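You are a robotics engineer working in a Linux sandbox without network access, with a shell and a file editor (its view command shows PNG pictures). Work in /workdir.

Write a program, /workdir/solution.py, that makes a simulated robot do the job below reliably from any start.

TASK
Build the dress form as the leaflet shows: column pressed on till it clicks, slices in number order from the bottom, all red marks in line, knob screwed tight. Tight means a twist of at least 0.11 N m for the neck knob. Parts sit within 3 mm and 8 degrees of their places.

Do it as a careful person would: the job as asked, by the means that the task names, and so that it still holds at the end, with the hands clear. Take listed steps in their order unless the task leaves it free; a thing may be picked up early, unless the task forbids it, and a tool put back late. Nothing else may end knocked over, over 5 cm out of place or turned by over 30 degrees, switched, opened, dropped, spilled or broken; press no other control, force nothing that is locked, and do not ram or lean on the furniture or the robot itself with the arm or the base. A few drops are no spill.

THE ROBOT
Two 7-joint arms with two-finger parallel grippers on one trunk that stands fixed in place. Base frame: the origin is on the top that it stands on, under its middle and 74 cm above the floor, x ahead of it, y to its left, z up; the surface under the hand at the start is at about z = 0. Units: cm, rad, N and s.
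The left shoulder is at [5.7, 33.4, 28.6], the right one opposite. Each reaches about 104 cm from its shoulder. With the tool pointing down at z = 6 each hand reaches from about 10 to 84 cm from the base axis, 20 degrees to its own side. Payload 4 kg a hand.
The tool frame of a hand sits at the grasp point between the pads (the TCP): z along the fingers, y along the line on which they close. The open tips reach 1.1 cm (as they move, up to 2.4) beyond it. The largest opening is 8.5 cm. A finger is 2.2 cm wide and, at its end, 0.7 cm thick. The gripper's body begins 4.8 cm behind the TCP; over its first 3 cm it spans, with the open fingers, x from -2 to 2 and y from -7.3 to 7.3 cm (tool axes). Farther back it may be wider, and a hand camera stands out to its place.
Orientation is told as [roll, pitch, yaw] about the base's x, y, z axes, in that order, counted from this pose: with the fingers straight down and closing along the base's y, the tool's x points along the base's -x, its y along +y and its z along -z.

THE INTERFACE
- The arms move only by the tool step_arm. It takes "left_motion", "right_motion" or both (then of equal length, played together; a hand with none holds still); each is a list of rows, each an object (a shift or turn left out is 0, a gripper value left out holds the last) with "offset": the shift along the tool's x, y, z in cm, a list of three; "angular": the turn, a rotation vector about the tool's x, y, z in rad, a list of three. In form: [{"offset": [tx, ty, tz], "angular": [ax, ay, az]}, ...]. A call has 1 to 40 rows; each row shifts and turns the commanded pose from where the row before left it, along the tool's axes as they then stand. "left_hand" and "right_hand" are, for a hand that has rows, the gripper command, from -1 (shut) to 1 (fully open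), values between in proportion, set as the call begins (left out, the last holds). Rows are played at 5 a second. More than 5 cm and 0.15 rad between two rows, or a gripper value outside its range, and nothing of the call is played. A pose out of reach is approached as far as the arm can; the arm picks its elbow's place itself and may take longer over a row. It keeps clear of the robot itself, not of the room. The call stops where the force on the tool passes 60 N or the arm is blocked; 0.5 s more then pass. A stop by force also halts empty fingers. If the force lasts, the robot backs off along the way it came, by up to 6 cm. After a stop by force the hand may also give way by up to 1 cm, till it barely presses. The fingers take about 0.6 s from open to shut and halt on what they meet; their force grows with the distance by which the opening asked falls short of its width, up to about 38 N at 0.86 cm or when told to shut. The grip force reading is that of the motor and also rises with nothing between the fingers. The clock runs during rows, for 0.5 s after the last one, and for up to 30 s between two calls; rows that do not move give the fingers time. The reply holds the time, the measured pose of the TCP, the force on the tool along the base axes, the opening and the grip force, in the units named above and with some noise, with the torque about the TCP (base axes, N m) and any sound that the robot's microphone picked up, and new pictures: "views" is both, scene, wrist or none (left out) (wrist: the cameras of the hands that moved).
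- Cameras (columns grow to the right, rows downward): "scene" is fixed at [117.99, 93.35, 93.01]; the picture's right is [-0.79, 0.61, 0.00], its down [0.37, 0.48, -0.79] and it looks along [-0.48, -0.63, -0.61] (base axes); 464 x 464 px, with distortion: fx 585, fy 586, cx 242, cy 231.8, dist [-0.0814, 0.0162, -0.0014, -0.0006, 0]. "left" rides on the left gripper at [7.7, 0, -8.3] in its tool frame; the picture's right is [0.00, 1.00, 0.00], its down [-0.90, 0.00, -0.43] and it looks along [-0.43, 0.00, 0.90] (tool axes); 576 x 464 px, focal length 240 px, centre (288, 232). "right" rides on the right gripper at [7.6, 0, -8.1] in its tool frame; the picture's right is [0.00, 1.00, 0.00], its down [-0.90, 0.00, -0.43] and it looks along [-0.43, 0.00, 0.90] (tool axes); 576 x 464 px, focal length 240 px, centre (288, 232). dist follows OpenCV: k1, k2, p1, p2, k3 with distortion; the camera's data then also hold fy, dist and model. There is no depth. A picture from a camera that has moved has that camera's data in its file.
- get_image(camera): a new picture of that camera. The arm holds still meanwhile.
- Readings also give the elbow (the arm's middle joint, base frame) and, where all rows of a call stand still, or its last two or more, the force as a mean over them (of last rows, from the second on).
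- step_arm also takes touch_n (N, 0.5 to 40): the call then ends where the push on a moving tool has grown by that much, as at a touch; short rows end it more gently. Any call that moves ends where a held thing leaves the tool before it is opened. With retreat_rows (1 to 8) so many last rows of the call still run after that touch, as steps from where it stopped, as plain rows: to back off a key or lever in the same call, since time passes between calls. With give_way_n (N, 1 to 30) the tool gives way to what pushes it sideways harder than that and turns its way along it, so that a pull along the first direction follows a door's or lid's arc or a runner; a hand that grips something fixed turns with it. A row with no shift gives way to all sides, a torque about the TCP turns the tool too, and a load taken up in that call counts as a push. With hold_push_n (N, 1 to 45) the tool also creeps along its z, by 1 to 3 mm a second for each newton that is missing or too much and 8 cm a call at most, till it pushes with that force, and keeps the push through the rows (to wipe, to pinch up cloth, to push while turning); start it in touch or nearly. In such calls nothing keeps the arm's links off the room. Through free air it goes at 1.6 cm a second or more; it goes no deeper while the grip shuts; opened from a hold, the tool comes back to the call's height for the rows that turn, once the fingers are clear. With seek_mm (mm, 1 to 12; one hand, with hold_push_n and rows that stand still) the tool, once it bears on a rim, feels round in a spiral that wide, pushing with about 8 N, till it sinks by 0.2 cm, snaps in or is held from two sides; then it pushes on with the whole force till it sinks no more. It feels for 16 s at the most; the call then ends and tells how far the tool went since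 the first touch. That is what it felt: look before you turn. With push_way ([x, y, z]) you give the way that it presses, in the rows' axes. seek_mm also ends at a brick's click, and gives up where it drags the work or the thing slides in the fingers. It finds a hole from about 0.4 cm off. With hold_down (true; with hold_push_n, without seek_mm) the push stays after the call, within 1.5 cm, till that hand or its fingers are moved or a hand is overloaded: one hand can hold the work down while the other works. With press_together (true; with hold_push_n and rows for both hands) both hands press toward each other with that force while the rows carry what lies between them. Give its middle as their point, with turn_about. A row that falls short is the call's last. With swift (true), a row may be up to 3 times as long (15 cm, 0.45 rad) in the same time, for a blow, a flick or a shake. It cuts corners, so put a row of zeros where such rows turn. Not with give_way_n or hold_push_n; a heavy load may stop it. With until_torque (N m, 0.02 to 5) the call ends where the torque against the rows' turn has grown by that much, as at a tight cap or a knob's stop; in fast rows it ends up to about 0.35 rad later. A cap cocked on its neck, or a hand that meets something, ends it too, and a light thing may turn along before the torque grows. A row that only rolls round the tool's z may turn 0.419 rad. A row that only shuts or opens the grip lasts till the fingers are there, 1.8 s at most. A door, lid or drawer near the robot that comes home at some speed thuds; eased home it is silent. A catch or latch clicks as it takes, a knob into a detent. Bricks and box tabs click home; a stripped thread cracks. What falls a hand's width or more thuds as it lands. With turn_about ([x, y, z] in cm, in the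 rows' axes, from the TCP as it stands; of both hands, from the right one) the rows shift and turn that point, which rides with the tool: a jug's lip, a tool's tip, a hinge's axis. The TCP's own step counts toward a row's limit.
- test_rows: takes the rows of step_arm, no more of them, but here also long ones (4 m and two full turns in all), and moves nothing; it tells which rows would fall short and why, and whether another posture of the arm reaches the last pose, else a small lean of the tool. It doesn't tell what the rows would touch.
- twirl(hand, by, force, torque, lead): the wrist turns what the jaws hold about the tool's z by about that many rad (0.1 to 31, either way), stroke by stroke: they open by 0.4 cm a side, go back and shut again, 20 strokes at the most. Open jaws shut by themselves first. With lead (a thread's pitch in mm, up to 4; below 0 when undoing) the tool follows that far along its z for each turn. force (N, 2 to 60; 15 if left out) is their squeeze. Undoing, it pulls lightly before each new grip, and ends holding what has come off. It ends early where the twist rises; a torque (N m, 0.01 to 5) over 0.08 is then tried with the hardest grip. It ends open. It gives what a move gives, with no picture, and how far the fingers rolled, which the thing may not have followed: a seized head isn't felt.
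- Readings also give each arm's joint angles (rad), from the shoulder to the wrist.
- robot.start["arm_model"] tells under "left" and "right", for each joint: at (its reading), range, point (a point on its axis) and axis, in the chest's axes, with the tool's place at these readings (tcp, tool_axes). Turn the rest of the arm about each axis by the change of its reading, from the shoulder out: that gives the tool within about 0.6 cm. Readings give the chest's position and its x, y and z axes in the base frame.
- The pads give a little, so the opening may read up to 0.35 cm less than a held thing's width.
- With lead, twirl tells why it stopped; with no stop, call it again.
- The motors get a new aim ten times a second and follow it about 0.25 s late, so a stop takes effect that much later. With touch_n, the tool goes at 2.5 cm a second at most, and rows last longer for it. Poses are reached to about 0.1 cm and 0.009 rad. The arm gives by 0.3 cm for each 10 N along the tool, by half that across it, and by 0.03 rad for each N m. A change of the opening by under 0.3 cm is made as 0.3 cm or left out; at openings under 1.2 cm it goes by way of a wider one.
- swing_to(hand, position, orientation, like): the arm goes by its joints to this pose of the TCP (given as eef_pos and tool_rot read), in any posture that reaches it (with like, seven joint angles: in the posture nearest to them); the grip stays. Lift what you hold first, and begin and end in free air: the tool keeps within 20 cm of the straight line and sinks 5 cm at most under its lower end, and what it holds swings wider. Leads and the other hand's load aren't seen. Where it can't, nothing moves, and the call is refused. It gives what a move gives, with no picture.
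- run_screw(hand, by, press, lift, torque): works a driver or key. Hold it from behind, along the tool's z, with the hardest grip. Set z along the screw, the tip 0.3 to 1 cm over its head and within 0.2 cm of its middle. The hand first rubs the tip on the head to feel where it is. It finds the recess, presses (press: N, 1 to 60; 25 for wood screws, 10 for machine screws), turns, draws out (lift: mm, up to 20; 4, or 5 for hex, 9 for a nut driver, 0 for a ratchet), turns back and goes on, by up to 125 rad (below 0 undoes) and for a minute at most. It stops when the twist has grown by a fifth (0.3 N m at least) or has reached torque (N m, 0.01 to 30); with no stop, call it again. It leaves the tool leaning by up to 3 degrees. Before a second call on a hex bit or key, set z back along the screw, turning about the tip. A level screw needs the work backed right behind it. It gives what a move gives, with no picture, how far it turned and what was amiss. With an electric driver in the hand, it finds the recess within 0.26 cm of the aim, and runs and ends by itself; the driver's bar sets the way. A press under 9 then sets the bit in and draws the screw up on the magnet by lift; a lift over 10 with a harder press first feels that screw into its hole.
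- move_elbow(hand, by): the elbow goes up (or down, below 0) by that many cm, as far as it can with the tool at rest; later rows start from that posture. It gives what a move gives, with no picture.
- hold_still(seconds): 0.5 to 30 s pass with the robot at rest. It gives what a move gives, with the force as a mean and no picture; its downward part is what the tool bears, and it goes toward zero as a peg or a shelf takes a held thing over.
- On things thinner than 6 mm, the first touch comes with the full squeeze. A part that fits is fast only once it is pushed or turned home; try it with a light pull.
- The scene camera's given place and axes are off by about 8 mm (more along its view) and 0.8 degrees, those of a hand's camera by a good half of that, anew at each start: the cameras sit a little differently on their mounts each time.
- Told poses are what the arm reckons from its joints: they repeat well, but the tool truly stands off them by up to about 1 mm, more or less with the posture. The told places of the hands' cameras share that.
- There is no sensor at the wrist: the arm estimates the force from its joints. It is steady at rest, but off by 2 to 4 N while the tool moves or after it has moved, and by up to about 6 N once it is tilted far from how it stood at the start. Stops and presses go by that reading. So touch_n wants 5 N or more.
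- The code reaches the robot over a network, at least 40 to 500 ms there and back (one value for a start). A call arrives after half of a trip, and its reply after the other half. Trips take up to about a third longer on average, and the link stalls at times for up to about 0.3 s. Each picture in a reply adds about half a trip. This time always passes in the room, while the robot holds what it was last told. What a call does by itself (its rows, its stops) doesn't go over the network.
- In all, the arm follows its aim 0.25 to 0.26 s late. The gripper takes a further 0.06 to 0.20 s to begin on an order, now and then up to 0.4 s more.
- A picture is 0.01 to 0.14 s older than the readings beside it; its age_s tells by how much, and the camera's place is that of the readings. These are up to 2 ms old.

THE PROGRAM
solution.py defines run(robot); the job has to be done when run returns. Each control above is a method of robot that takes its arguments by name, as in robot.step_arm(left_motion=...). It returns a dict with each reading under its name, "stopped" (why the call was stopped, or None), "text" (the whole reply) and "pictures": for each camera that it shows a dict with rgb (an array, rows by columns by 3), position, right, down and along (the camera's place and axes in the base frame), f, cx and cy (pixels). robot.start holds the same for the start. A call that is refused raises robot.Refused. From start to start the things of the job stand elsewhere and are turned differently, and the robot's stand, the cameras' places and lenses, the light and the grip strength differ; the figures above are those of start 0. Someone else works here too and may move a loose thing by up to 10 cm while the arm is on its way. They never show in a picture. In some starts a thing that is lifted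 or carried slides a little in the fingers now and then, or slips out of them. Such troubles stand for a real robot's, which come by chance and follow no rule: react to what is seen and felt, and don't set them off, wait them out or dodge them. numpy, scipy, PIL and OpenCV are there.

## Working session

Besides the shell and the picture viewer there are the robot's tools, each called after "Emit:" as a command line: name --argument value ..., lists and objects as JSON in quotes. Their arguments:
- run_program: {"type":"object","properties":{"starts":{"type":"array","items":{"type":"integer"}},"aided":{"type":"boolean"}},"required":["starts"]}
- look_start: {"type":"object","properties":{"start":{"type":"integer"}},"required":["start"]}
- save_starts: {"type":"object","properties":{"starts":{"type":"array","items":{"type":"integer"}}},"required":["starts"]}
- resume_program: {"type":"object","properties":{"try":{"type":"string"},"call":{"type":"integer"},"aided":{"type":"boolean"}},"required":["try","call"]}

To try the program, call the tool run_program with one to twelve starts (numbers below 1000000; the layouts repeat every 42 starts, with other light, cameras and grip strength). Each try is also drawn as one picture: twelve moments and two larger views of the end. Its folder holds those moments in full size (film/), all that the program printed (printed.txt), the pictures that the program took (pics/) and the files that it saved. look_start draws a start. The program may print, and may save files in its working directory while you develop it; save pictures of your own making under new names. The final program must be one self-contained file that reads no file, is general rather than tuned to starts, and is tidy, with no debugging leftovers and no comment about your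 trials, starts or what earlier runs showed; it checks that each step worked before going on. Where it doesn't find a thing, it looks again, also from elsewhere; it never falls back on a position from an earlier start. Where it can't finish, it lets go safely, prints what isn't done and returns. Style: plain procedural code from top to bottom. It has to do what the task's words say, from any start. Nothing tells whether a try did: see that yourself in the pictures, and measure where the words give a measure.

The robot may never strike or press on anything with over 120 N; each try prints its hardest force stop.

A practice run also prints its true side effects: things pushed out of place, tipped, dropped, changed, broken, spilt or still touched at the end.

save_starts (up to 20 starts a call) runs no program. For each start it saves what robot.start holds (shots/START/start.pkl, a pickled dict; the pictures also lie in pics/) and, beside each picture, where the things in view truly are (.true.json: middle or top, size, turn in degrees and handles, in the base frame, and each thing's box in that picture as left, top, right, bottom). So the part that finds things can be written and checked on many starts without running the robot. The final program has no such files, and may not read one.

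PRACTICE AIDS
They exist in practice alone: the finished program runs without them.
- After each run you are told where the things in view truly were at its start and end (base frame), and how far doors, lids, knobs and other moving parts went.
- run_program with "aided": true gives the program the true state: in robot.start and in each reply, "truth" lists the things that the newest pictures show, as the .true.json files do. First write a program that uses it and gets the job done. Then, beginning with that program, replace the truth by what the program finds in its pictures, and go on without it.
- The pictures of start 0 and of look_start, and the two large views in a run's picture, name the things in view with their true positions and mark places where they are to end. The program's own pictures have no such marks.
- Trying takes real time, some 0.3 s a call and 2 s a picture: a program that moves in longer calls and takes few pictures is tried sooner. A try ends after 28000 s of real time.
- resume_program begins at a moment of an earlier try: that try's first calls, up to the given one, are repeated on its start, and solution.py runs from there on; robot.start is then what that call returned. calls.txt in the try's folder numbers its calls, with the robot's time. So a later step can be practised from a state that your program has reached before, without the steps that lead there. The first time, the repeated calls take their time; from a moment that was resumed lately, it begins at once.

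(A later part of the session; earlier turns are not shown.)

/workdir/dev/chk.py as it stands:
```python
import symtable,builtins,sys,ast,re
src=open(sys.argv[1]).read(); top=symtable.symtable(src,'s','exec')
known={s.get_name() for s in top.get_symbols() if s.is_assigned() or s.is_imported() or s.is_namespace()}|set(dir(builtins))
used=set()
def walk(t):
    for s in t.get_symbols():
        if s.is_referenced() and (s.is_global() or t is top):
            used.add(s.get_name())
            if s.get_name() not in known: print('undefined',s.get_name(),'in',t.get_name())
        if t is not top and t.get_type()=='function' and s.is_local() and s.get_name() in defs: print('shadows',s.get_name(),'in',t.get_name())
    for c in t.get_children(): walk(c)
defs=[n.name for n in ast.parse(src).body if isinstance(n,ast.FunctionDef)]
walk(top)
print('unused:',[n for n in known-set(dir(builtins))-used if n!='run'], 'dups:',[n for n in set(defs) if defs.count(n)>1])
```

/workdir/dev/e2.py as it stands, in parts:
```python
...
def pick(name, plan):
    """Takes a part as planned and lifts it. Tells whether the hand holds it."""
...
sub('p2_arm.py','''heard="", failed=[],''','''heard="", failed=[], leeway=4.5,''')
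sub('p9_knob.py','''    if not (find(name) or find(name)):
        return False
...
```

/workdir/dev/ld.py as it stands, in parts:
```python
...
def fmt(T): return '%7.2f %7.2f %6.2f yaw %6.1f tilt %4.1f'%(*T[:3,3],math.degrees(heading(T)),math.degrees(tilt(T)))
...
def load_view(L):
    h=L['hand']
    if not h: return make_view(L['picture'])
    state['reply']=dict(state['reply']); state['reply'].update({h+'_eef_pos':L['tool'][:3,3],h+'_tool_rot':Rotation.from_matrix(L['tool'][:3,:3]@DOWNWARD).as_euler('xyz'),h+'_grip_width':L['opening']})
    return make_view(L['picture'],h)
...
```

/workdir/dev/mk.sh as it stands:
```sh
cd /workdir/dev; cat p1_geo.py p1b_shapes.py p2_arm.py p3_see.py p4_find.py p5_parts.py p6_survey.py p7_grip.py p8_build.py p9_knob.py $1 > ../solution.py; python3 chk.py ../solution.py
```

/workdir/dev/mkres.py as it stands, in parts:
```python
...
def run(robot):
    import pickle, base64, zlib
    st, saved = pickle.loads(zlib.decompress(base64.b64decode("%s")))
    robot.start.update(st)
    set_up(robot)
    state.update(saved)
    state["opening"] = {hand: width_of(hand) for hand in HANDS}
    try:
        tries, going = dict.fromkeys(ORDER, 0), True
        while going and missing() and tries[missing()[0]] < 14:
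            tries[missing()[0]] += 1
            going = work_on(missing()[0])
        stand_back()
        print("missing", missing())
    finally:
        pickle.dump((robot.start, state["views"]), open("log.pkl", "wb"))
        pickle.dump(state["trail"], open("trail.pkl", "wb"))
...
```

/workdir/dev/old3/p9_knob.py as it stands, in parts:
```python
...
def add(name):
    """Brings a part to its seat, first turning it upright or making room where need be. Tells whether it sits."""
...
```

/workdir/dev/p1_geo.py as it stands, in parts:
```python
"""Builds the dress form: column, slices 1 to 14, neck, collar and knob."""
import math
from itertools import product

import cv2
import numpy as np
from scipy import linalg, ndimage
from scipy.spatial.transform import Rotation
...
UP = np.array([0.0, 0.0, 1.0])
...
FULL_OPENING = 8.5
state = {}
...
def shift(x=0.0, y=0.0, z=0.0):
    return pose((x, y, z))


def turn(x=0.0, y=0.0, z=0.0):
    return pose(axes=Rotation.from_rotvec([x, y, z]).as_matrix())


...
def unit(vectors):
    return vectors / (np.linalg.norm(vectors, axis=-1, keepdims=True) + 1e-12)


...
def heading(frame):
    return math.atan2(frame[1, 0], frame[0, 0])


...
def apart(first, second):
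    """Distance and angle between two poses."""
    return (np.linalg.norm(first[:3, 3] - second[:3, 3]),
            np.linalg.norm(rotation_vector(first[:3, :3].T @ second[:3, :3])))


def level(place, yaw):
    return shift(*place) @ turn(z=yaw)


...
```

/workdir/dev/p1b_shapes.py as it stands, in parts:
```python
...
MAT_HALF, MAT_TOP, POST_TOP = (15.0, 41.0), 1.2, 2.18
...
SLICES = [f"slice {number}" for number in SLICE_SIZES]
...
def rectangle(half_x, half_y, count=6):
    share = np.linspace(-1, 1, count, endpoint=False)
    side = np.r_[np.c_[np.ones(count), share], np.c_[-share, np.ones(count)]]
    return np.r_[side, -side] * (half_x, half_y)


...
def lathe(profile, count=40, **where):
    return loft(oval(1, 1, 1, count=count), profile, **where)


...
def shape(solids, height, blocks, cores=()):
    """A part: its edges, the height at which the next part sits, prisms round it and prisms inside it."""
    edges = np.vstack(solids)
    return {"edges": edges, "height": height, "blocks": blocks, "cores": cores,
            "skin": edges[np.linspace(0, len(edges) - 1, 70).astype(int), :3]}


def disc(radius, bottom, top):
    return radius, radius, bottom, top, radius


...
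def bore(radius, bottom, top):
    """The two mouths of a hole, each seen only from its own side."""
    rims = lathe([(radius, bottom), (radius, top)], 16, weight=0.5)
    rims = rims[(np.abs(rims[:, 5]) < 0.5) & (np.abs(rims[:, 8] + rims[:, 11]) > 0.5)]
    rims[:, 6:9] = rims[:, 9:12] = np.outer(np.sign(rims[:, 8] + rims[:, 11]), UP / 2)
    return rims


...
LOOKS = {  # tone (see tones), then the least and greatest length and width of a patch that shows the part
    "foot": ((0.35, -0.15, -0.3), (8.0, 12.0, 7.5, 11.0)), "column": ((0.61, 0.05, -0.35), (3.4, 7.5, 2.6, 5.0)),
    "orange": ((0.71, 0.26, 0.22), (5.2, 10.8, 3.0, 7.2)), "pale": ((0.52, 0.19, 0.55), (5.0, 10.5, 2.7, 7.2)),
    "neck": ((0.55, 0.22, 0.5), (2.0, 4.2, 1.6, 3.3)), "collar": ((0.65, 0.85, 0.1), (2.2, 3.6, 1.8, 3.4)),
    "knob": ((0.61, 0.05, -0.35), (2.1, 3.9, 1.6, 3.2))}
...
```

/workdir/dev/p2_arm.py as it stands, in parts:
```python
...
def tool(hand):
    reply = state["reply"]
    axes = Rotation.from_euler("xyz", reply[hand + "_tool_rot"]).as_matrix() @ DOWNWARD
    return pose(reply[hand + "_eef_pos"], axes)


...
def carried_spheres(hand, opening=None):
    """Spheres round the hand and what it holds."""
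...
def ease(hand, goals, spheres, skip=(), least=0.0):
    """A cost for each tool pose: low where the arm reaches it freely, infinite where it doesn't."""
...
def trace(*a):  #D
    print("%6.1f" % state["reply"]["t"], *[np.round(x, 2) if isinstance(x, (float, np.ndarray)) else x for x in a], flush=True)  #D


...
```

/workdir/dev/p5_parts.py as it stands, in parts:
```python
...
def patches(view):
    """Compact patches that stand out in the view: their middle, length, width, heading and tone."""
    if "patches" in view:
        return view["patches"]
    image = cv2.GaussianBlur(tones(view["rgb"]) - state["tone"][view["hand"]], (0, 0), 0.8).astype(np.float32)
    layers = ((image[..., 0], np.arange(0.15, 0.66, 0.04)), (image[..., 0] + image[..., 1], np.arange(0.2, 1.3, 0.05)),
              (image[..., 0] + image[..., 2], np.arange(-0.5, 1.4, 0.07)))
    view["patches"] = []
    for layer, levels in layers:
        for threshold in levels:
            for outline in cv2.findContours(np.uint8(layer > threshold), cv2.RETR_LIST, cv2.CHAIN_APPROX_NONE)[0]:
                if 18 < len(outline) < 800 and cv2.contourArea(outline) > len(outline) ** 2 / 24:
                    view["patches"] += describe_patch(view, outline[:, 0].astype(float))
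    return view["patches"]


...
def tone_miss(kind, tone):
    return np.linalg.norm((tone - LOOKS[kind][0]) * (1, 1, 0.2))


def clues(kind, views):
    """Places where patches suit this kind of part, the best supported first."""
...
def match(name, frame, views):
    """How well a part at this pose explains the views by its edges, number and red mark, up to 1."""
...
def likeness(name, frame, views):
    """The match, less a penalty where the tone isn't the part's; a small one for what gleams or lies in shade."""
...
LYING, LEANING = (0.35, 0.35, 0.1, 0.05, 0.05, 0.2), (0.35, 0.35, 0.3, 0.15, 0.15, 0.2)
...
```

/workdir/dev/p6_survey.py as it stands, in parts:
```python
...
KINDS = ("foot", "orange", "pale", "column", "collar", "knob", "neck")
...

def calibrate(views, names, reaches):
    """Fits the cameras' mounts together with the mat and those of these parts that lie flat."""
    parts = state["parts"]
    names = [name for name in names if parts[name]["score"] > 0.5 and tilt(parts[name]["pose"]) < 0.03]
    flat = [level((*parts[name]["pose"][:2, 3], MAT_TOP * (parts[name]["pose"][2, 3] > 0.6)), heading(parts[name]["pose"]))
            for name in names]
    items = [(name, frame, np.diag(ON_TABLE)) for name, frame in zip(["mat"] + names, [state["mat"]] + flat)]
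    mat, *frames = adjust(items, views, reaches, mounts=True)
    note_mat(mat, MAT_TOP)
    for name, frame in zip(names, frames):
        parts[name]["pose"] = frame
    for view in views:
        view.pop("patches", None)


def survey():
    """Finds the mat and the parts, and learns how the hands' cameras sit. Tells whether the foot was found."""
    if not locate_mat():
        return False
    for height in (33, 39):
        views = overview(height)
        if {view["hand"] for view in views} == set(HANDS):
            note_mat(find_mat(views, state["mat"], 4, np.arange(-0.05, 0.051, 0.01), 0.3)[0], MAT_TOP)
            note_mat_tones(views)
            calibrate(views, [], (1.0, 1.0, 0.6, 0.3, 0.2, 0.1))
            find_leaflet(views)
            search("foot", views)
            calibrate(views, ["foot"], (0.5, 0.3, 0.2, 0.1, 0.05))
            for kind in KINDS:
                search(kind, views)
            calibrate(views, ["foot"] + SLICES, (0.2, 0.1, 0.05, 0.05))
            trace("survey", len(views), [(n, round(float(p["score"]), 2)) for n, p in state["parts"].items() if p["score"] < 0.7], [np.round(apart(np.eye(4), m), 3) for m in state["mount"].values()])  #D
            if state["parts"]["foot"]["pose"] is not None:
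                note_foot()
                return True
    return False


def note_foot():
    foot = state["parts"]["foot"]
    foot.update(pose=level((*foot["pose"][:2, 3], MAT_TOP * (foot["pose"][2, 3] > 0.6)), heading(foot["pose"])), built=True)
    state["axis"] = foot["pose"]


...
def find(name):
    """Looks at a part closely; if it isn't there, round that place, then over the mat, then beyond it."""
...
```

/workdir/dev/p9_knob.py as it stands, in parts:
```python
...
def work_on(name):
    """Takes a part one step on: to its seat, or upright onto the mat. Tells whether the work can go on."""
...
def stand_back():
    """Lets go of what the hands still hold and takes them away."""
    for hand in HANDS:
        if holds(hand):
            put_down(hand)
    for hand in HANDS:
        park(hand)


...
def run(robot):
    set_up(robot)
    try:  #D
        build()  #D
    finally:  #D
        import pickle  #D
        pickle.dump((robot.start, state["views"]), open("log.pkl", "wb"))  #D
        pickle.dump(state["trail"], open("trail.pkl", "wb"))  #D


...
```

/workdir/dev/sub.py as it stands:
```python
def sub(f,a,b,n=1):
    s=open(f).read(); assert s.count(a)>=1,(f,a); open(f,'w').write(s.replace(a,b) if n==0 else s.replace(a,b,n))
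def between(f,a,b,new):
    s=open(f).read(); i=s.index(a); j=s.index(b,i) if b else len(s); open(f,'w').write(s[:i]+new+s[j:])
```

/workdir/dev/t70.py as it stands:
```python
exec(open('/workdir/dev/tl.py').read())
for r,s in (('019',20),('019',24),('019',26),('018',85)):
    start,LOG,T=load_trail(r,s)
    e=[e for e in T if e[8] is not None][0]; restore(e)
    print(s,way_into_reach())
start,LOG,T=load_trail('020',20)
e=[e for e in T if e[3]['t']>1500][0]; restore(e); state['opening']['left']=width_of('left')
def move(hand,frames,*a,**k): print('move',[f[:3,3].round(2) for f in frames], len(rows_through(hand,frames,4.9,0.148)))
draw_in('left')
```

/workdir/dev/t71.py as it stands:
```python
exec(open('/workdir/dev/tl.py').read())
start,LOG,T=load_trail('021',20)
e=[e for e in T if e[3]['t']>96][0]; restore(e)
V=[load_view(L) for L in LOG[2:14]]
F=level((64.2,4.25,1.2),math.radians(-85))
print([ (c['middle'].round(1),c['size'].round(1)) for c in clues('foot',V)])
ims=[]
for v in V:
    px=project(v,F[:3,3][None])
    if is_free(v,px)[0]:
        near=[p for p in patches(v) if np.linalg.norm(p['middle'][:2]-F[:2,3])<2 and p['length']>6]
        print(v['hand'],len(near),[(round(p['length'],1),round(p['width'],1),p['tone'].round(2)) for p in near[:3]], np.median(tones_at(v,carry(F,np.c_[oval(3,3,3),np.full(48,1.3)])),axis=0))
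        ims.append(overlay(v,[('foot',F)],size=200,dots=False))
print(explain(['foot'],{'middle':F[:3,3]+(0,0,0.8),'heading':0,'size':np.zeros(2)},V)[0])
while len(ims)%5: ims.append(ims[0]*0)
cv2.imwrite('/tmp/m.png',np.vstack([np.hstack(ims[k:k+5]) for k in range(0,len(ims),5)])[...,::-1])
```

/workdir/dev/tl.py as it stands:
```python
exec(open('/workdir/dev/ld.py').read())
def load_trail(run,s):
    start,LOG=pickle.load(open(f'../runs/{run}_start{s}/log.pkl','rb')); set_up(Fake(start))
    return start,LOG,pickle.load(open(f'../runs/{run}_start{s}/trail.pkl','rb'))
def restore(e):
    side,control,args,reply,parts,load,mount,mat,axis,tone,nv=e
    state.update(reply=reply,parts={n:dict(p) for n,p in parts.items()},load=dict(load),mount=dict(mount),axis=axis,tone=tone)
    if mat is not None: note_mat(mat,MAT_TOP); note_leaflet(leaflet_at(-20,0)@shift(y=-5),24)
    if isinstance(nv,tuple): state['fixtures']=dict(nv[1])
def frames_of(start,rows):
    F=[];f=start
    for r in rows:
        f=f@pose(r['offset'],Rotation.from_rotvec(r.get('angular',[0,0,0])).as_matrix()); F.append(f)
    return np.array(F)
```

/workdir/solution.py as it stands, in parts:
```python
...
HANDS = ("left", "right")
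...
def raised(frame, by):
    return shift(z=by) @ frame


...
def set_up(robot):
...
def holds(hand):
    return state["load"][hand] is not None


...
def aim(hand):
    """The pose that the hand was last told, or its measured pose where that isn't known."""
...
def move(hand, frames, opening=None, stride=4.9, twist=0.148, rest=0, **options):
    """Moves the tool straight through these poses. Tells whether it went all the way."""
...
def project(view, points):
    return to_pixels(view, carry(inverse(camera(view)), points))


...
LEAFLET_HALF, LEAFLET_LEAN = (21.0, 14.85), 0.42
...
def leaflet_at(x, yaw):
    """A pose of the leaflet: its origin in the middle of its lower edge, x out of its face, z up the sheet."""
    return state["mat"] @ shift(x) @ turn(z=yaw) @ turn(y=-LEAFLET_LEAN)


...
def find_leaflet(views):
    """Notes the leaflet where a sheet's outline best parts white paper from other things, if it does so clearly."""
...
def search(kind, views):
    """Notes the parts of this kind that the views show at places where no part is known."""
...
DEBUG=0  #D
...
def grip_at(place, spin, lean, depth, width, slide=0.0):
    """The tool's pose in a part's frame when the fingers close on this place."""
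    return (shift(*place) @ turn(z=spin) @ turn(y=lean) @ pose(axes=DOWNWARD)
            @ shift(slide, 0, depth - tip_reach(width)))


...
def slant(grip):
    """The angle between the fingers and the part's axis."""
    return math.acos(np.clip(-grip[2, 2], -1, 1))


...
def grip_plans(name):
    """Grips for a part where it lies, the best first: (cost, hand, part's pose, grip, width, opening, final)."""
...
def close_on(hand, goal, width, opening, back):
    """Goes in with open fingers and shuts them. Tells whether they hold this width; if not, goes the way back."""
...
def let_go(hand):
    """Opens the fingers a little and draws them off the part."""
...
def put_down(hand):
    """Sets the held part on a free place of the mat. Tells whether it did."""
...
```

View /tmp/m.png

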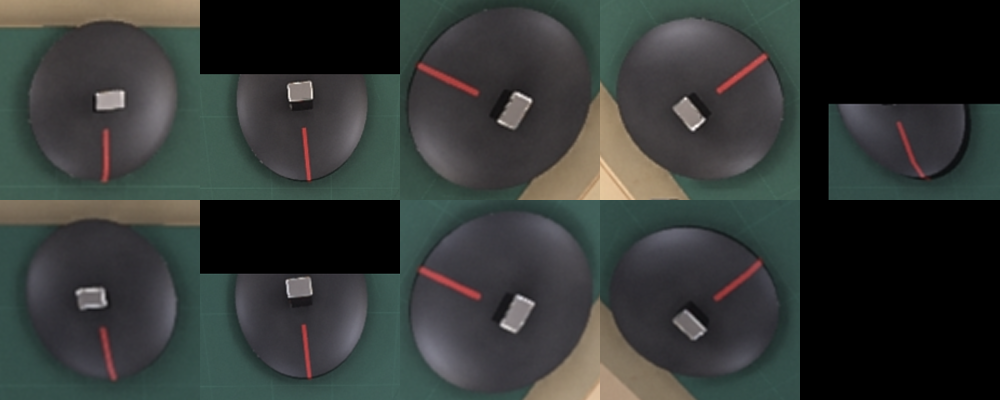

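```bash
cd /workdir/dev; cat > e3.py <<'E'
from sub import *
sub('p5_parts.py','''    layers = ((image[..., 0], np.arange(0.15, 0.66, 0.04)), (image[..., 0] + image[..., 1], np.arange(0.2, 1.3, 0.05)),
              (image[..., 0] + image[..., 2], np.arange(-0.5, 1.4, 0.07)))
''','''    layers = ((image[..., 0], np.arange(0.15, 0.66, 0.04)),
              (image[..., 0] + image[..., 1], np.arange(0.2, 1.3, 0.05)),
              (image[..., 0] + image[..., 2], np.arange(-0.5, 1.4, 0.07)),
              (-tone_miss("foot", image), np.arange(-0.3, -0.14, 0.03)))
''')
sub('p5_parts.py','''    return np.linalg.norm((tone - LOOKS[kind][0]) * (1, 1, 0.2))''','''    return np.linalg.norm((tone - LOOKS[kind][0]) * (1, 1, 0.2), axis=-1)''')
sub('p6_survey.py','''    """Finds the mat and the parts, and learns how the hands' cameras sit. Tells whether the foot was found."""''','''    """Finds the mat and the parts, and learns how the hands' cameras sit. Tells whether it got its views."""''')
sub('p6_survey.py','''            if state["parts"]["foot"]["pose"] is not None:
                note_foot()
                return True
''','''            state["axis"] = state["mat"]
            if state["parts"]["foot"]["pose"] is not None:
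                note_foot()
            return True
''')
E
python3 e3.py; sh mk.sh; OMP_NUM_THREADS=1 python3 t71.py | cut -c1-200; cat > t72.py <<'E'
exec(open('/workdir/dev/tl.py').read())
import re
for d in sorted(glob.glob('../runs/019_start*')+glob.glob('../runs/018_start*')+glob.glob('../runs/021_start*')):
    run_,s=re.match(r'.*/(\d+)_start(\d+)',d).groups()
    start,LOG,T=load_trail(run_,s)
    e=[e for e in T if e[8] is not None][0]; restore(e); ax=state['axis']
    V=[load_view(L) for L in LOG[2:14] if L['hand']]
    t=time.time(); C=clues('foot',V); t=time.time()-t
    print(run_,s,ax[:2,3].round(1),[(c['middle'][:2].round(1),c['size'].round(1)) for c in C],'%.1fs'%t,[len(clues(k,V)) for k in KINDS])
E
OMP_NUM_THREADS=1 python3 t72.py
```

```text
unused: ['label', 'slice_shape'] dups: []
[(array([64.2,  4.2,  2. ]), array([9.6, 9.6]))]
left 4 [(np.float64(9.7), np.float64(9.7), array([ 0.36, -0.14, -0.36])), (np.float64(9.6), np.float64(9.6), array([ 0.36, -0.15, -0.35])), (np.float64(9.6), np.float64(9.5), array([ 0.36, -0.15, -0.3
left 12 [(np.float64(10.1), np.float64(7.2), array([ 0.36, -0.14, -0.36])), (np.float64(10.0), np.float64(7.1), array([ 0.36, -0.14, -0.37])), (np.float64(9.9), np.float64(7.1), array([ 0.36, -0.14, -
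left 4 [(np.float64(9.7), np.float64(9.7), array([ 0.36, -0.14, -0.46])), (np.float64(9.6), np.float64(9.6), array([ 0.36, -0.14, -0.46])), (np.float64(9.6), np.float64(9.5), array([ 0.36, -0.14, -0.4
left 4 [(np.float64(9.7), np.float64(9.7), array([ 0.36, -0.15, -0.33])), (np.float64(9.6), np.float64(9.6), array([ 0.36, -0.15, -0.33])), (np.float64(9.6), np.float64(9.5), array([ 0.36, -0.15, -0.3
right 0 [] [ 0.369 -0.16  -0.477]
right 4 [(np.float64(9.8), np.float64(9.8), array([ 0.37, -0.15, -0.42])), (np.float64(9.7), np.float64(9.6), array([ 0.37, -0.15, -0.43])), (np.float64(9.6), np.float64(9.5), array([ 0.37, -0.15, -0.
right 13 [(np.float64(10.1), np.float64(7.0), array([ 0.37, -0.15, -0.35])), (np.float64(10.0), np.float64(7.0), array([ 0.37, -0.15, -0.36])), (np.float64(10.0), np.float64(6.9), array([ 0.37, -0.15,
right 5 [(np.float64(12.1), np.float64(10.2), array([ 0.37, -0.15, -0.23])), (np.float64(9.8), np.float64(9.7), array([ 0.37, -0.14, -0.29])), (np.float64(9.7), np.float64(9.7), array([ 0.37, -0.15, -
right 5 [(np.float64(12.2), np.float64(10.2), array([ 0.37, -0.16, -0.41])), (np.float64(9.8), np.float64(9.7), array([ 0.37, -0.15, -0.48])), (np.float64(9.7), np.float64(9.7), array([ 0.37, -0.15, -
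0.6389479023371174
018 85 [49.6 10.1] [(array([49.6, 10.1]), array([9.6, 9.6]))] 1.3s [1, 16, 48, 4, 1, 7, 23]
018 91 [51.5  7. ] [(array([51.5,  7. ]), array([9.5, 9.7]))] 1.3s [1, 9, 29, 2, 1, 5, 13]
019 20 [64.2  4.2] [(array([64.2,  4.2]), array([9.6, 9.7]))] 1.3s [1, 13, 27, 2, 1, 5, 24]
019 21 [51.6  7. ] [(array([51.6,  7. ]), array([9.5, 9.6]))] 1.4s [1, 9, 29, 2, 1, 6, 29]
019 22 [51.5  7. ] [(array([51.5,  7. ]), array([9.5, 9.7])), (array([51.2,  6. ]), array([ 7.8, 10. ]))] 1.4s [2, 13, 30, 2, 1, 7, 21]
019 23 [48.4 -3.2] [(array([48.4, -3.2]), array([9.5, 9.6])), (array([47.9, -4.4]), array([7.9, 8.3]))] 1.5s [2, 13, 35, 2, 1, 5, 27]
019 24 [56.5  2. ] [(array([56.5,  1.9]), array([9.5, 9.6]))] 1.2s [1, 12, 41, 4, 1, 6, 18]
019 25 [48.5 -3.2] [(array([48.5, -3.2]), array([9.5, 9.7])), (array([48. , -4.1]), array([8. , 8.4]))] 1.2s [2, 15, 54, 2, 1, 7, 26]
019 26 [56.6  1.9] [(array([56.6,  1.9]), array([9.5, 9.6]))] 1.2s [1, 11, 29, 1, 1, 4, 13]
019 27 [50.2  0.3] [(array([50.2,  0.3]), array([9.5, 9.7]))] 1.2s [1, 15, 47, 2, 1, 4, 15]
019 28 [54.1  2.1] [(array([54.1,  2.1]), array([9.5, 9.6]))] 1.3s [1, 11, 21, 3, 1, 6, 18]
019 29 [51.5  6.9] [(array([51.5,  6.9]), array([9.6, 9.6]))] 1.2s [1, 10, 39, 3, 1, 7, 28]
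021 104 [64.2  4.3] [(array([64. ,  4.2]), array([9.3, 9.8]))] 1.2s [1, 16, 22, 4, 1, 5, 18]
021 20 [64.2  4.2] [(array([64.2,  4.2]), array([9.6, 9.7]))] 1.2s [1, 14, 28, 2, 1, 5, 21]
021 62 [64.1  4.3] [(array([64. ,  4.3]), array([9.3, 9.7]))] 1.2s [1, 12, 35, 2, 1, 3, 21]
```

```bash
cd /workdir/dev; cat > e4.py <<'E'
from sub import *
sub('p9_knob.py','''    """Lets go of what the hands still hold and takes them away."""
    for hand in HANDS:
        if holds(hand):
            put_down(hand)
''','''    """Sets down what the hands still hold, on a free place or else where they are, and takes them away."""
    for hand in HANDS:
        if holds(hand) and not put_down(hand):
            move(hand, [raised(aim(hand), -aim(hand)[2, 3])], stride=0.4, touch_n=6)
        if holds(hand):
            let_go(hand)
''')
E
python3 e4.py; cat > final.py <<'E'
import re,glob,subprocess
parts='p1_geo p1b_shapes p2_arm p3_see p4_find p5_parts p6_survey p7_grip p8_build p9_knob'.split()
s=''.join(open('/workdir/dev/%s.py'%p).read() for p in parts)
s='\n'.join(l for l in s.split('\n') if not l.rstrip().endswith('#D'))
s=s.replace('    set_up(robot)\n\n\n    tries','    set_up(robot)\n    tries')
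s=re.sub(r'\n{4,}','\n\n\n',s).rstrip()+'\n'
open('/workdir/solution.py','w').write(s)
compile(s,'solution.py','exec')
assert not re.search(r'trace\(|DEBUG|pickle|said\(|[^_]show\(|"trail"|"views"\]|open\(',s)
for k,l in enumerate(s.split('\n'),1):
    if len(l)>120: print(k,len(l),l)
E
python3 final.py; python3 chk.py ../solution.py; wc ../solution.py; python3 -m pyflakes ../solution.py 2>&1 | head; tail -22 ../solution.py
```

```text
187 123 SHAPES["knob"] = shape([lathe([(0.92, 0), (1.24, 0.5), (1.24, 1.6), (1.0, 2.08), (0.35, 2.4)], 32), bore(0.33, 0, 1)[:16]],
216 124     ink = np.pad([[".+#".index(dot) for digit in str(number) for dot in row[int(digit)]] for row in rows], ((2, 2), (1, 1)))
316 127     angles[:, 1] = np.arccos(wrist[:, 2] / span) - np.arctan2(fore * np.sin(angles[:, 3]), upper + fore * np.cos(angles[:, 3]))
657 121     for height in (22, 34) if np.isfinite(ease(hand, goal[None], carried_spheres(hand, opening), least=-0.1)[0]) else ():
708 121         cost[good] = np.where(gaps > least, 4 * np.maximum(0, 0.35 - room[good]) + 2 * np.maximum(0, 0.3 - gaps), np.inf)
1030 121     stands = np.array([leaflet_at(x, yaw) for x, yaw in product(np.arange(-27, -14, 0.7), np.arange(-0.24, 0.25, 0.03))])
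1032 124     rings = [np.c_[np.zeros(40), rectangle(*np.add(LEAFLET_HALF, more), 10) + (0, LEAFLET_HALF[1])] for more in (-0.6, 0.6)]
1035 126         inner, outer = (project(view, ring @ frames[:, :3, :3].transpose(0, 2, 1) + frames[:, None, :3, 3]) for ring in rings)
1265 124         poses += [(level((*middle[:2], floor + radius), one) @ turn(y=math.pi / 2 - slope) @ shift(z=-0.52 * height), LYING)
1275 123     frame = max((frame @ turn(z=by) for by in np.arange(0, 2 * math.pi, 0.09)), key=lambda one: likeness(name, one, views))
1355 123     flat = [level((*parts[name]["pose"][:2, 3], MAT_TOP * (parts[name]["pose"][2, 3] > 0.6)), heading(parts[name]["pose"]))
1391 124     foot.update(pose=level((*foot["pose"][:2, 3], MAT_TOP * (foot["pose"][2, 3] > 0.6)), heading(foot["pose"])), built=True)
1503 125             grips.append((grip_at(place, spin, lean, depth, width, slide), width, cost + 1.5 * abs(lean) + 0.4 * abs(slide)))
1541 122     for spin in first + (np.arange(12) * math.pi / 6 if standing else np.add.outer((0, math.pi), (0, -0.3, 0.3)).ravel()):
1981 123         if apart(tool(hand), raised(goal, 6))[0] < 0.5 and close_on(hand, goal, width, min(FULL_OPENING, width + 2.5), UP):
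unused: ['slice_shape', 'label'] dups: []
  2140  13009 104224 ../solution.py
python3.13: No module named pyflakes
    for hand in HANDS:
        if holds(hand) and not put_down(hand):
            move(hand, [raised(aim(hand), -aim(hand)[2, 3])], stride=0.4, touch_n=6)
        if holds(hand):
            let_go(hand)
    for hand in HANDS:
        park(hand)


def missing():
    return [name for name in ORDER if not state["parts"][name]["built"]]


def run(robot):
    set_up(robot)
    tries = dict.fromkeys(ORDER, 0)
    going = survey()
    while going and missing() and tries[missing()[0]] < 14:
        tries[missing()[0]] += 1
        going = work_on(missing()[0])
    stand_back()
    print("Not in place: " + ", ".join(missing()) if missing() else "The dress form is built and its knob is tight.")
```

```bash
cd /workdir/dev; cat > e5.py <<'E'
from sub import *
sub('p9_knob.py','''    for hand in HANDS:
        if holds(hand) and not put_down(hand):
            move(hand, [raised(aim(hand), -aim(hand)[2, 3])], stride=0.4, touch_n=6)
        if holds(hand):
''','''    for hand in filter(holds, HANDS):
        if not put_down(hand) and holds(hand):
            move(hand, [raised(aim(hand), -aim(hand)[2, 3])], stride=0.4, touch_n=6)
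        if holds(hand):
''')
sub('p1b_shapes.py','''SHAPES["knob"] = shape([lathe([(0.92, 0), (1.24, 0.5), (1.24, 1.6), (1.0, 2.08), (0.35, 2.4)], 32), bore(0.33, 0, 1)[:16]],
                       2.4, [disc(1.25, 0, 2.4)], [disc(1.1, 0.45, 1.7)])''','''SHAPES["knob"] = shape(
    [lathe([(0.92, 0), (1.24, 0.5), (1.24, 1.6), (1.0, 2.08), (0.35, 2.4)], 32), bore(0.33, 0, 1)[:16]],
    2.4, [disc(1.25, 0, 2.4)], [disc(1.1, 0.45, 1.7)])''')
sub('p1b_shapes.py','''    ink = np.pad([[".+#".index(dot) for digit in str(number) for dot in row[int(digit)]] for row in rows], ((2, 2), (1, 1)))
''','''    dots = [[".+#".index(dot) for digit in str(number) for dot in row[int(digit)]] for row in rows]
    ink = np.pad(dots, ((2, 2), (1, 1)))
''')
sub('p2_arm.py','''    angles[:, 1] = np.arccos(wrist[:, 2] / span) - np.arctan2(fore * np.sin(angles[:, 3]), upper + fore * np.cos(angles[:, 3]))
''','''    lift = np.arctan2(fore * np.sin(angles[:, 3]), upper + fore * np.cos(angles[:, 3]))
    angles[:, 1] = np.arccos(wrist[:, 2] / span) - lift
''')
sub('p2_arm.py','''    for height in (22, 34) if np.isfinite(ease(hand, goal[None], carried_spheres(hand, opening), least=-0.1)[0]) else ():
''','''    possible = np.isfinite(ease(hand, goal[None], carried_spheres(hand, opening), least=-0.1)[0])
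    for height in (22, 34) if possible else ():
''')
sub('p2_arm.py','''        cost[good] = np.where(gaps > least, 4 * np.maximum(0, 0.35 - room[good]) + 2 * np.maximum(0, 0.3 - gaps), np.inf)
''','''        strain = 4 * np.maximum(0, 0.35 - room[good]) + 2 * np.maximum(0, 0.3 - gaps)
        cost[good] = np.where(gaps > least, strain, np.inf)
''')
sub('p4_find.py','''    stands = np.array([leaflet_at(x, yaw) for x, yaw in product(np.arange(-27, -14, 0.7), np.arange(-0.24, 0.25, 0.03))])
''','''    stands = np.array([leaflet_at(x, yaw) for x in np.arange(-27, -14, 0.7) for yaw in np.arange(-0.24, 0.25, 0.03)])
''')
sub('p4_find.py','''    rings = [np.c_[np.zeros(40), rectangle(*np.add(LEAFLET_HALF, more), 10) + (0, LEAFLET_HALF[1])] for more in (-0.6, 0.6)]
''','''    rings = [np.c_[np.zeros(40), rectangle(*np.add(LEAFLET_HALF, more), 10) + (0, LEAFLET_HALF[1])]
             for more in (-0.6, 0.6)]
    rings = [ring @ frames[:, :3, :3].transpose(0, 2, 1) + frames[:, None, :3, 3] for ring in rings]
''')
sub('p4_find.py','''(project(view, ring @ frames[:, :3, :3].transpose(0, 2, 1) + frames[:, None, :3, 3]) for ring in rings)''','''(project(view, ring) for ring in rings)''')
sub('p5_parts.py','''        poses += [(level((*middle[:2], floor + radius), one) @ turn(y=math.pi / 2 - slope) @ shift(z=-0.52 * height), LYING)
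''','''        on_side = turn(y=math.pi / 2 - slope) @ shift(z=-0.52 * height)
        poses += [(level((*middle[:2], floor + radius), one) @ on_side, LYING)
''')
sub('p5_parts.py','''    frame = max((frame @ turn(z=by) for by in np.arange(0, 2 * math.pi, 0.09)), key=lambda one: likeness(name, one, views))
''','''    turned = [frame @ turn(z=by) for by in np.arange(0, 2 * math.pi, 0.09)]
    frame = max(turned, key=lambda one: likeness(name, one, views))
''')
sub('p6_survey.py','''def calibrate(views, names, reaches):''','''def laid_flat(frame):
    """The nearest pose that lies flat on the mat or on the table."""
    return level((*frame[:2, 3], MAT_TOP * (frame[2, 3] > 0.6)), heading(frame))


def calibrate(views, names, reaches):''')
sub('p6_survey.py','''    flat = [level((*parts[name]["pose"][:2, 3], MAT_TOP * (parts[name]["pose"][2, 3] > 0.6)), heading(parts[name]["pose"]))
            for name in names]
''','''    flat = [laid_flat(parts[name]["pose"]) for name in names]
''')
sub('p6_survey.py','''    foot.update(pose=level((*foot["pose"][:2, 3], MAT_TOP * (foot["pose"][2, 3] > 0.6)), heading(foot["pose"])), built=True)
''','''    foot.update(pose=laid_flat(foot["pose"]), built=True)
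''')
sub('p7_grip.py','''            grips.append((grip_at(place, spin, lean, depth, width, slide), width, cost + 1.5 * abs(lean) + 0.4 * abs(slide)))
''','''            grip = grip_at(place, spin, lean, depth, width, slide)
            grips.append((grip, width, cost + 1.5 * abs(lean) + 0.4 * abs(slide)))
''')
sub('p7_grip.py','''    for spin in first + (np.arange(12) * math.pi / 6 if standing else np.add.outer((0, math.pi), (0, -0.3, 0.3)).ravel()):
''','''    spins = np.arange(12) * math.pi / 6 if standing else np.add.outer((0, math.pi), (0, -0.3, 0.3)).ravel()
    for spin in first + spins:
''')
sub('p9_knob.py','''        if apart(tool(hand), raised(goal, 6))[0] < 0.5 and close_on(hand, goal, width, min(FULL_OPENING, width + 2.5), UP):
''','''        arrived = apart(tool(hand), raised(goal, 6))[0] < 0.5
        if arrived and close_on(hand, goal, width, min(FULL_OPENING, width + 2.5), UP):
''')
sub('p1_geo.py','''"""Builds the dress form: column, slices 1 to 14, neck, collar and knob."""''','''"""Builds the dress form: column, slices 1 to 14, neck, collar and knob.

The hands' cameras survey the mat, and each part is found by fitting its known shape, number and red mark to the
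pictures. Part by part, a hand then takes it, looks at it over the stack, lowers it by feel and looks whether it sits.
A part that has moved or fallen is sought again, and one that lies badly is first set upright. For the knob, one hand
holds the top slice while the other turns till the twist has risen.
"""''')
E
python3 e5.py; python3 final.py; cp ../solution.py final_v1.py; sh mk.sh; OMP_NUM_THREADS=1 python3 t70.py; cat > t73.py <<'E'
exec(open('/workdir/dev/tl.py').read())
start,LOG,T=load_trail('021',20)
e=[e for e in T if e[3]['t']>96][0]; restore(e)
V=[load_view(L) for L in LOG[2:14]]
for p in state['parts'].values(): p.update(pose=None,score=0.0)
find_leaflet(V); search('foot',V); calibrate(V, ["foot"], (0.5, 0.3, 0.2, 0.1, 0.05))
for k in KINDS: search(k,V)
calibrate(V, ["foot"] + SLICES, (0.2, 0.1, 0.05, 0.05)); note_foot()
for n,p in state['parts'].items(): print(n,round(p['score'],2),None if p['pose'] is None else fmt(p['pose']))
print([round(P[0],1) for P in grip_plans('column')][:3])
E
OMP_NUM_THREADS=1 python3 t73.py; grep -n "placed\|pick" ../runs/021_start104/printed.txt | head -8 | cut -c1-120; awk 'NR>60 && NR<150' ../runs/021_start104/calls.txt | cut -c1-90 | tail -45
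```

```text
unused: ['slice_shape', 'label'] dups: []
20 [-2.912  1.443  0.   ]
24 None
26 None
85 None
1518.3 draw in left [ 0.45  1.05 -0.16  0.07  0.16  2.02  1.66] [0.99 0.9  0.88 0.88 0.88]
move [array([63.9 ,  4.49, 32.27]), array([63.45,  4.71, 32.27]), array([62.73,  5.07, 32.27]), array([61.48,  5.69, 32.27])] 4
 114.2 leaflet 14.76 [[  0.06 -18.7 ]
 [  1.    -1.6 ]]
foot 0.64   64.23    4.19   1.20 yaw  -84.9 tilt  0.0
column 0.66   66.82  -20.83   3.02 yaw   91.6 tilt 105.3
slice 1 0.91   54.80   24.00   1.20 yaw   28.4 tilt  0.0
slice 2 0.7   44.32  -10.35   1.20 yaw   97.2 tilt  0.0
slice 3 0.7   67.76  -12.68   1.20 yaw  -72.1 tilt  0.0
slice 4 0.87   40.15   29.33   1.20 yaw  -33.8 tilt  0.0
slice 5 0.82   44.85  -33.70   1.20 yaw   91.2 tilt  0.0
slice 6 0.9   51.37   42.32   1.20 yaw  133.5 tilt  0.0
slice 7 0.9   66.18   43.42   0.90 yaw   11.6 tilt 25.7
slice 8 0.84   53.94  -30.50   1.20 yaw  -92.7 tilt  0.0
slice 9 0.75   51.74   13.63   1.20 yaw  104.5 tilt  0.0
slice 10 0.72   44.34  -21.73   1.20 yaw   94.3 tilt  0.0
slice 11 0.69   67.57   17.75   1.20 yaw -169.9 tilt  0.0
slice 12 0.76   64.36   28.92   1.20 yaw  107.4 tilt  0.0
slice 13 0.81   44.26   14.01   1.20 yaw   87.0 tilt  0.0
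slice 14 0.83   56.42  -22.19   1.20 yaw   87.7 tilt  0.0
neck 0.44   69.94  -29.44   1.23 yaw -177.0 tilt 90.7
collar 0.65   42.84    1.88   2.18 yaw    0.4 tilt  0.3
knob 0.92   56.18   35.16   1.20 yaw   71.8 tilt  0.0
[np.float64(17.2), np.float64(17.7), np.float64(17.8)]
18: 112.7 pick foot right [64.30 4.24 1.17 yaw -84.3 tilt 0.2] 0.06 0.9 slant 0.0 open 2.02
22: 142.2 pick column right [66.75 -20.76 3.00 yaw -85.5 tilt 105.3] 0.04 0.81 slant 1.9 open 2.0
29: 182.2 pick column right [50.26 -8.58 2.63 yaw 33.5 tilt 83.2] 0.02 0.83 slant 0.55 open 2.0
35: 232.2 pick column right [51.98 -9.95 1.23 yaw 31.7 tilt 0.2] 0.05 0.82 slant 0.0 open 2.0
44: 266.5    placed [61.47 5.71 2.81 yaw -85.3 tilt 0.0] [0.18 0.02 0.06] 0.61
46: 282.8 pick slice 1 left [54.86 24.15 1.21 yaw 28.3 tilt 0.3] 0.07 0.94 slant 0.0 open 1.2
55: 313.0    placed [61.51 5.64 7.30 yaw -84.9 tilt 0.2] [ 0.01 -0.44 -0.02] 0.96
56: 318.9 pick slice 2 left [44.28 -10.26 1.21 yaw 97.0 tilt 0.1] 0.04 0.94 slant 0.0 open 1.2
105 254.2 s step_arm
106 256.6 s step_arm
107 257.8 s step_arm
108 259.8 s step_arm
109 263.0 s step_arm
110 264.4 s step_arm
111 266.5 s step_arm
112 266.8 s get_image
113 269.4 s step_arm
114 269.7 s get_image
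115 275.4 s step_arm
116 277.0 s move_elbow
117 279.7 s swing_to
118 282.8 s step_arm
119 283.1 s get_image
120 284.5 s step_arm
121 286.6 s step_arm
122 288.4 s step_arm
123 290.0 s step_arm
124 297.4 s step_arm
125 299.3 s move_elbow
126 299.6 s get_image
127 301.7 s step_arm
128 302.9 s step_arm
129 305.1 s step_arm
130 308.1 s step_arm
131 309.7 s step_arm
132 311.3 s step_arm
133 313.0 s step_arm
134 313.3 s get_image
135 316.0 s step_arm
136 316.3 s get_image
137 318.9 s step_arm
138 319.2 s get_image
139 320.6 s step_arm
140 322.6 s step_arm
141 324.7 s step_arm
142 326.3 s step_arm
143 332.0 s step_arm
144 332.3 s get_image
145 334.3 s step_arm
146 335.5 s step_arm
147 337.5 s step_arm
148 339.1 s step_arm
149 340.7 s step_arm
```

```bash
cd /workdir/dev; python3 mkres.py 021 104 315.0; python3 - <<'E'
s=open('/workdir/dev/res.py').read()
a=s.index('        tries, going = dict'); b=s.index('        stand_back()')
s=s[:a]+'''        global resting_axes, slice_grips
        for name, amount in (("slice 2", 1.85), ("slice 3", 1.85)):
            true_axes, true_grips = resting_axes, slice_grips
            find(name)
            slice_grips = lambda n, f: [g for g in true_grips(n, f) if slant(g[0]) > 0.75 and g[1] > 4.5]
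            plans = grip_plans(name)
            slice_grips = true_grips
            if plans and pick(name, plans[0]):
                resting_axes = lambda n, grip: turn(*unit(np.cross(-grip[:3, 2], UP)) * amount)
                trace("STAGED", put_down(plans[0][1]))
                resting_axes = true_axes
                state["parts"][name]["score"] = 0.0
            for k in range(8):
                trace("TRY", name, k)
                if not work_on(name) or state["parts"][name]["built"]:
                    break
            if not state["parts"][name]["built"]:
                break
'''+s[b:]
s=s.replace('        global resting_axes, slice_grips\n','').replace('def run(robot):\n','def run(robot):\n    global resting_axes, slice_grips\n')
open('/workdir/dev/res.py','w').write(s)
E
sh mk.sh res.py
```

```text
316.0 {'left': None, 'right': None} {'slice 2': False, 'slice 3': False, 'slice 4': False, 'slice 5': False, 'slice 6': False, 'slice 7': False, 'slice 8': False, 'slice 9': False, 'slice 10': False, 'slice 11': False, 'slice 12': False, 'slice 13': False, 'slice 14': False, 'neck': False, 'collar': False, 'knob': False}
unused: ['label', 'slice_shape'] dups: ['run']
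```

Emit:
resume_program --try "021_start104" --call 135

```text
start 104: the program ran to its end; ended at 579 s after 142 calls; force stops 0; side effects: none; picture: runs/022_start104/film.png
truly, at the start (base frame, cm): form foot middle [64.2, 4.3, 2.7], turned -85.0 degrees; form slice middle [54.7, 24.3, 2.2], turned 28.0 degrees; form slice middle [44.0, -10.2, 2.2], turned 97.0 degrees; form slice middle [67.8, -12.6, 2.2], turned -72.0 degrees; form slice middle [40.1, 29.6, 2.2], turned -34.0 degrees; form slice middle [44.8, -33.6, 2.2], turned 91.0 degrees; form slice middle [51.5, 42.7, 2.2], turned 133.0 degrees; form slice middle [66.2, 43.9, 1.8], turned 11.0 degrees; form slice middle [53.6, -30.4, 2.2], turned -93.0 degrees; form slice middle [52.1, 13.9, 2.2], turned 104.0 degrees; form slice middle [44.6, -21.6, 2.2], turned 94.0 degrees; form slice middle [67.6, 18.0, 2.2], turned -170.0 degrees; form slice middle [64.4, 29.1, 2.2], turned 107.0 degrees; form slice middle [44.1, 14.2, 2.2], turned 87.0 degrees; form slice middle [56.2, -22.1, 3.4], turned 87.0 degrees; form neck middle [71.0, -29.9, 1.1], turned 104.0 degrees
truly, at the end (base frame, cm): form foot middle [61.4, 5.7, 2.7], turned -84.0 degrees; form slice middle [61.6, 5.7, 8.3], turned -85.0 degrees; form slice middle [61.7, 5.7, 9.5], turned -85.0 degrees; form slice middle [61.5, 5.7, 10.7], turned -85.0 degrees; form slice middle [40.1, 29.6, 2.2], turned -34.0 degrees; form slice middle [44.8, -33.6, 2.2], turned 91.0 degrees; form slice middle [51.5, 42.7, 2.2], turned 133.0 degrees; form slice middle [66.2, 43.9, 1.8], turned 12.0 degrees; form slice middle [53.6, -30.4, 2.2], turned -93.0 degrees; form slice middle [52.1, 13.9, 2.2], turned 104.0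 degrees; form slice middle [44.6, -21.6, 2.2], turned 94.0 degrees; form slice middle [67.6, 18.0, 2.2], turned -170.0 degrees; form slice middle [64.4, 29.1, 2.2], turned 107.0 degrees; form slice middle [44.1, 14.2, 2.2], turned 87.0 degrees; form slice middle [56.2, -22.1, 3.4], turned 87.0 degrees; form neck middle [71.0, -29.9, 1.1], turned 104.0 degrees
]
 442.6    in hand [ 0.35  0.76 -0.5 ] [10.7   5.28  0.82] 0.9
 442.6    stack slice 1 [61.47 5.70 7.29 yaw -84.9 tilt 0.1] [-0.35  0.62 -0.07] 0.95 off axis [-0.09  0.07]
 444.9    steer [-0.08  0.29 -0.  ] [ 0.08 -0.29  0.24]
 446.8    down [ 0.48  0.11 -0.36] False [0.4, 0.4, 0.3]
 451.8    placed [61.51 5.68 8.47 yaw -85.0 tilt 0.1] [ 0.39 -0.2  -0.27] 0.95
 457.0    elbow right -0.63 -0.33 (np.float64(0.06024317933470702), np.float64(0.003171094801093574))
 459.8 pick slice 3 right [67.75 -12.64 1.21 yaw -72.1 tilt 0.2] 0.02 0.93 slant 0.8 open 1.2
 465.0    shut 5.37 5.31 34.7 [-0.22  0.23 -0.22] [-0.2, 0.8, -1.2]
 466.7    places 9 fall 0.0
 474.3    in hand [-0.63 -0.86  1.28] [-2.92 -3.89 -2.72] 0.93
 478.1 put down [50.06 -7.46 5.55 yaw -89.9 tilt 106.0] False [-0.16  0.37  0.04] [-0.4, -1.1, 2.0]
 481.3 STAGED True
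 481.3 TRY slice 3 0
 488.6 confirm slice 3 slice 7 0.16 [50.20 -8.91 1.16 yaw -78.7 tilt 0.2]
 497.8 looked again 3 [('slice 3', 0.59), ('slice 14', 0.48), ('neck', 0.48)]
 505.9 confirm slice 3 slice 3 0.65 [49.85 -11.87 3.10 yaw -94.2 tilt 179.5]
 509.8 pick slice 3 right [49.83 -11.79 3.10 yaw -94.7 tilt 179.5] 0.08 0.68 slant 2.3 open 1.2
 515.2    shut 5.37 5.31 34.3 [ 0.11 -0.61  0.12] [-0.5, -0.4, -2.0]
 516.8    places 5 fall 0.0
 526.3    elbow right -0.98 -0.16 (np.float64(0.0749672824419642), np.float64(0.004965454368061723))
 526.3    in hand [-0.12  0.5   0.47] [17.23 -1.88  3.27] 0.65
 530.2 put down [46.34 -6.50 5.02 yaw -60.3 tilt 65.9] False [ 0.05  0.17 -1.15] [-0.2, -0.3, -1.5]
 533.5 TRY slice 3 1
 539.0 confirm slice 3 slice 3 0.11 [47.08 -6.48 3.20 yaw 94.6 tilt 170.4]
 546.8 looked again 3 [('slice 8', 0.5), ('slice 14', 0.0), ('neck', 0.48)]
 552.1 pick slice 3 right [47.68 -8.92 1.21 yaw -61.7 tilt 0.2] 0.01 0.9 slant 0.0 open 1.2
 557.5    shut 5.37 5.31 34.3 [-0.1   0.25  0.96] [0.5, 0.0, -1.6]
 562.0    in hand [0.01 0.5  0.54] [ 1.67  2.22 -2.8 ] 0.87
 562.0    stack slice 2 [61.53 5.67 8.48 yaw -85.1 tilt 0.0] [ 0.16 -0.09 -0.16] 0.96 off axis [ 0.49 -0.24]
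 565.6    steer [ 0.18 -0.63 -0.  ] [ 0.52 -0.37  0.51]
 567.6    down [-0.58 -0.57 -0.59] False [0.0, 0.5, -0.2]
 572.7    placed [61.49 5.64 9.71 yaw -85.4 tilt 0.2] [-0.39 -0.3   0.05] 0.92
 578.8    elbow right 0.64 0.39 (np.float64(0.06480740698407557), np.float64(0.002828426889043812))
missing ['slice 4', 'slice 5', 'slice 6', 'slice 7', 'slice 8', 'slice 9', 'slice 10', 'slice 11', 'slice 12', 'slice 13', 'slice 14', 'neck', 'collar', 'knob']
```

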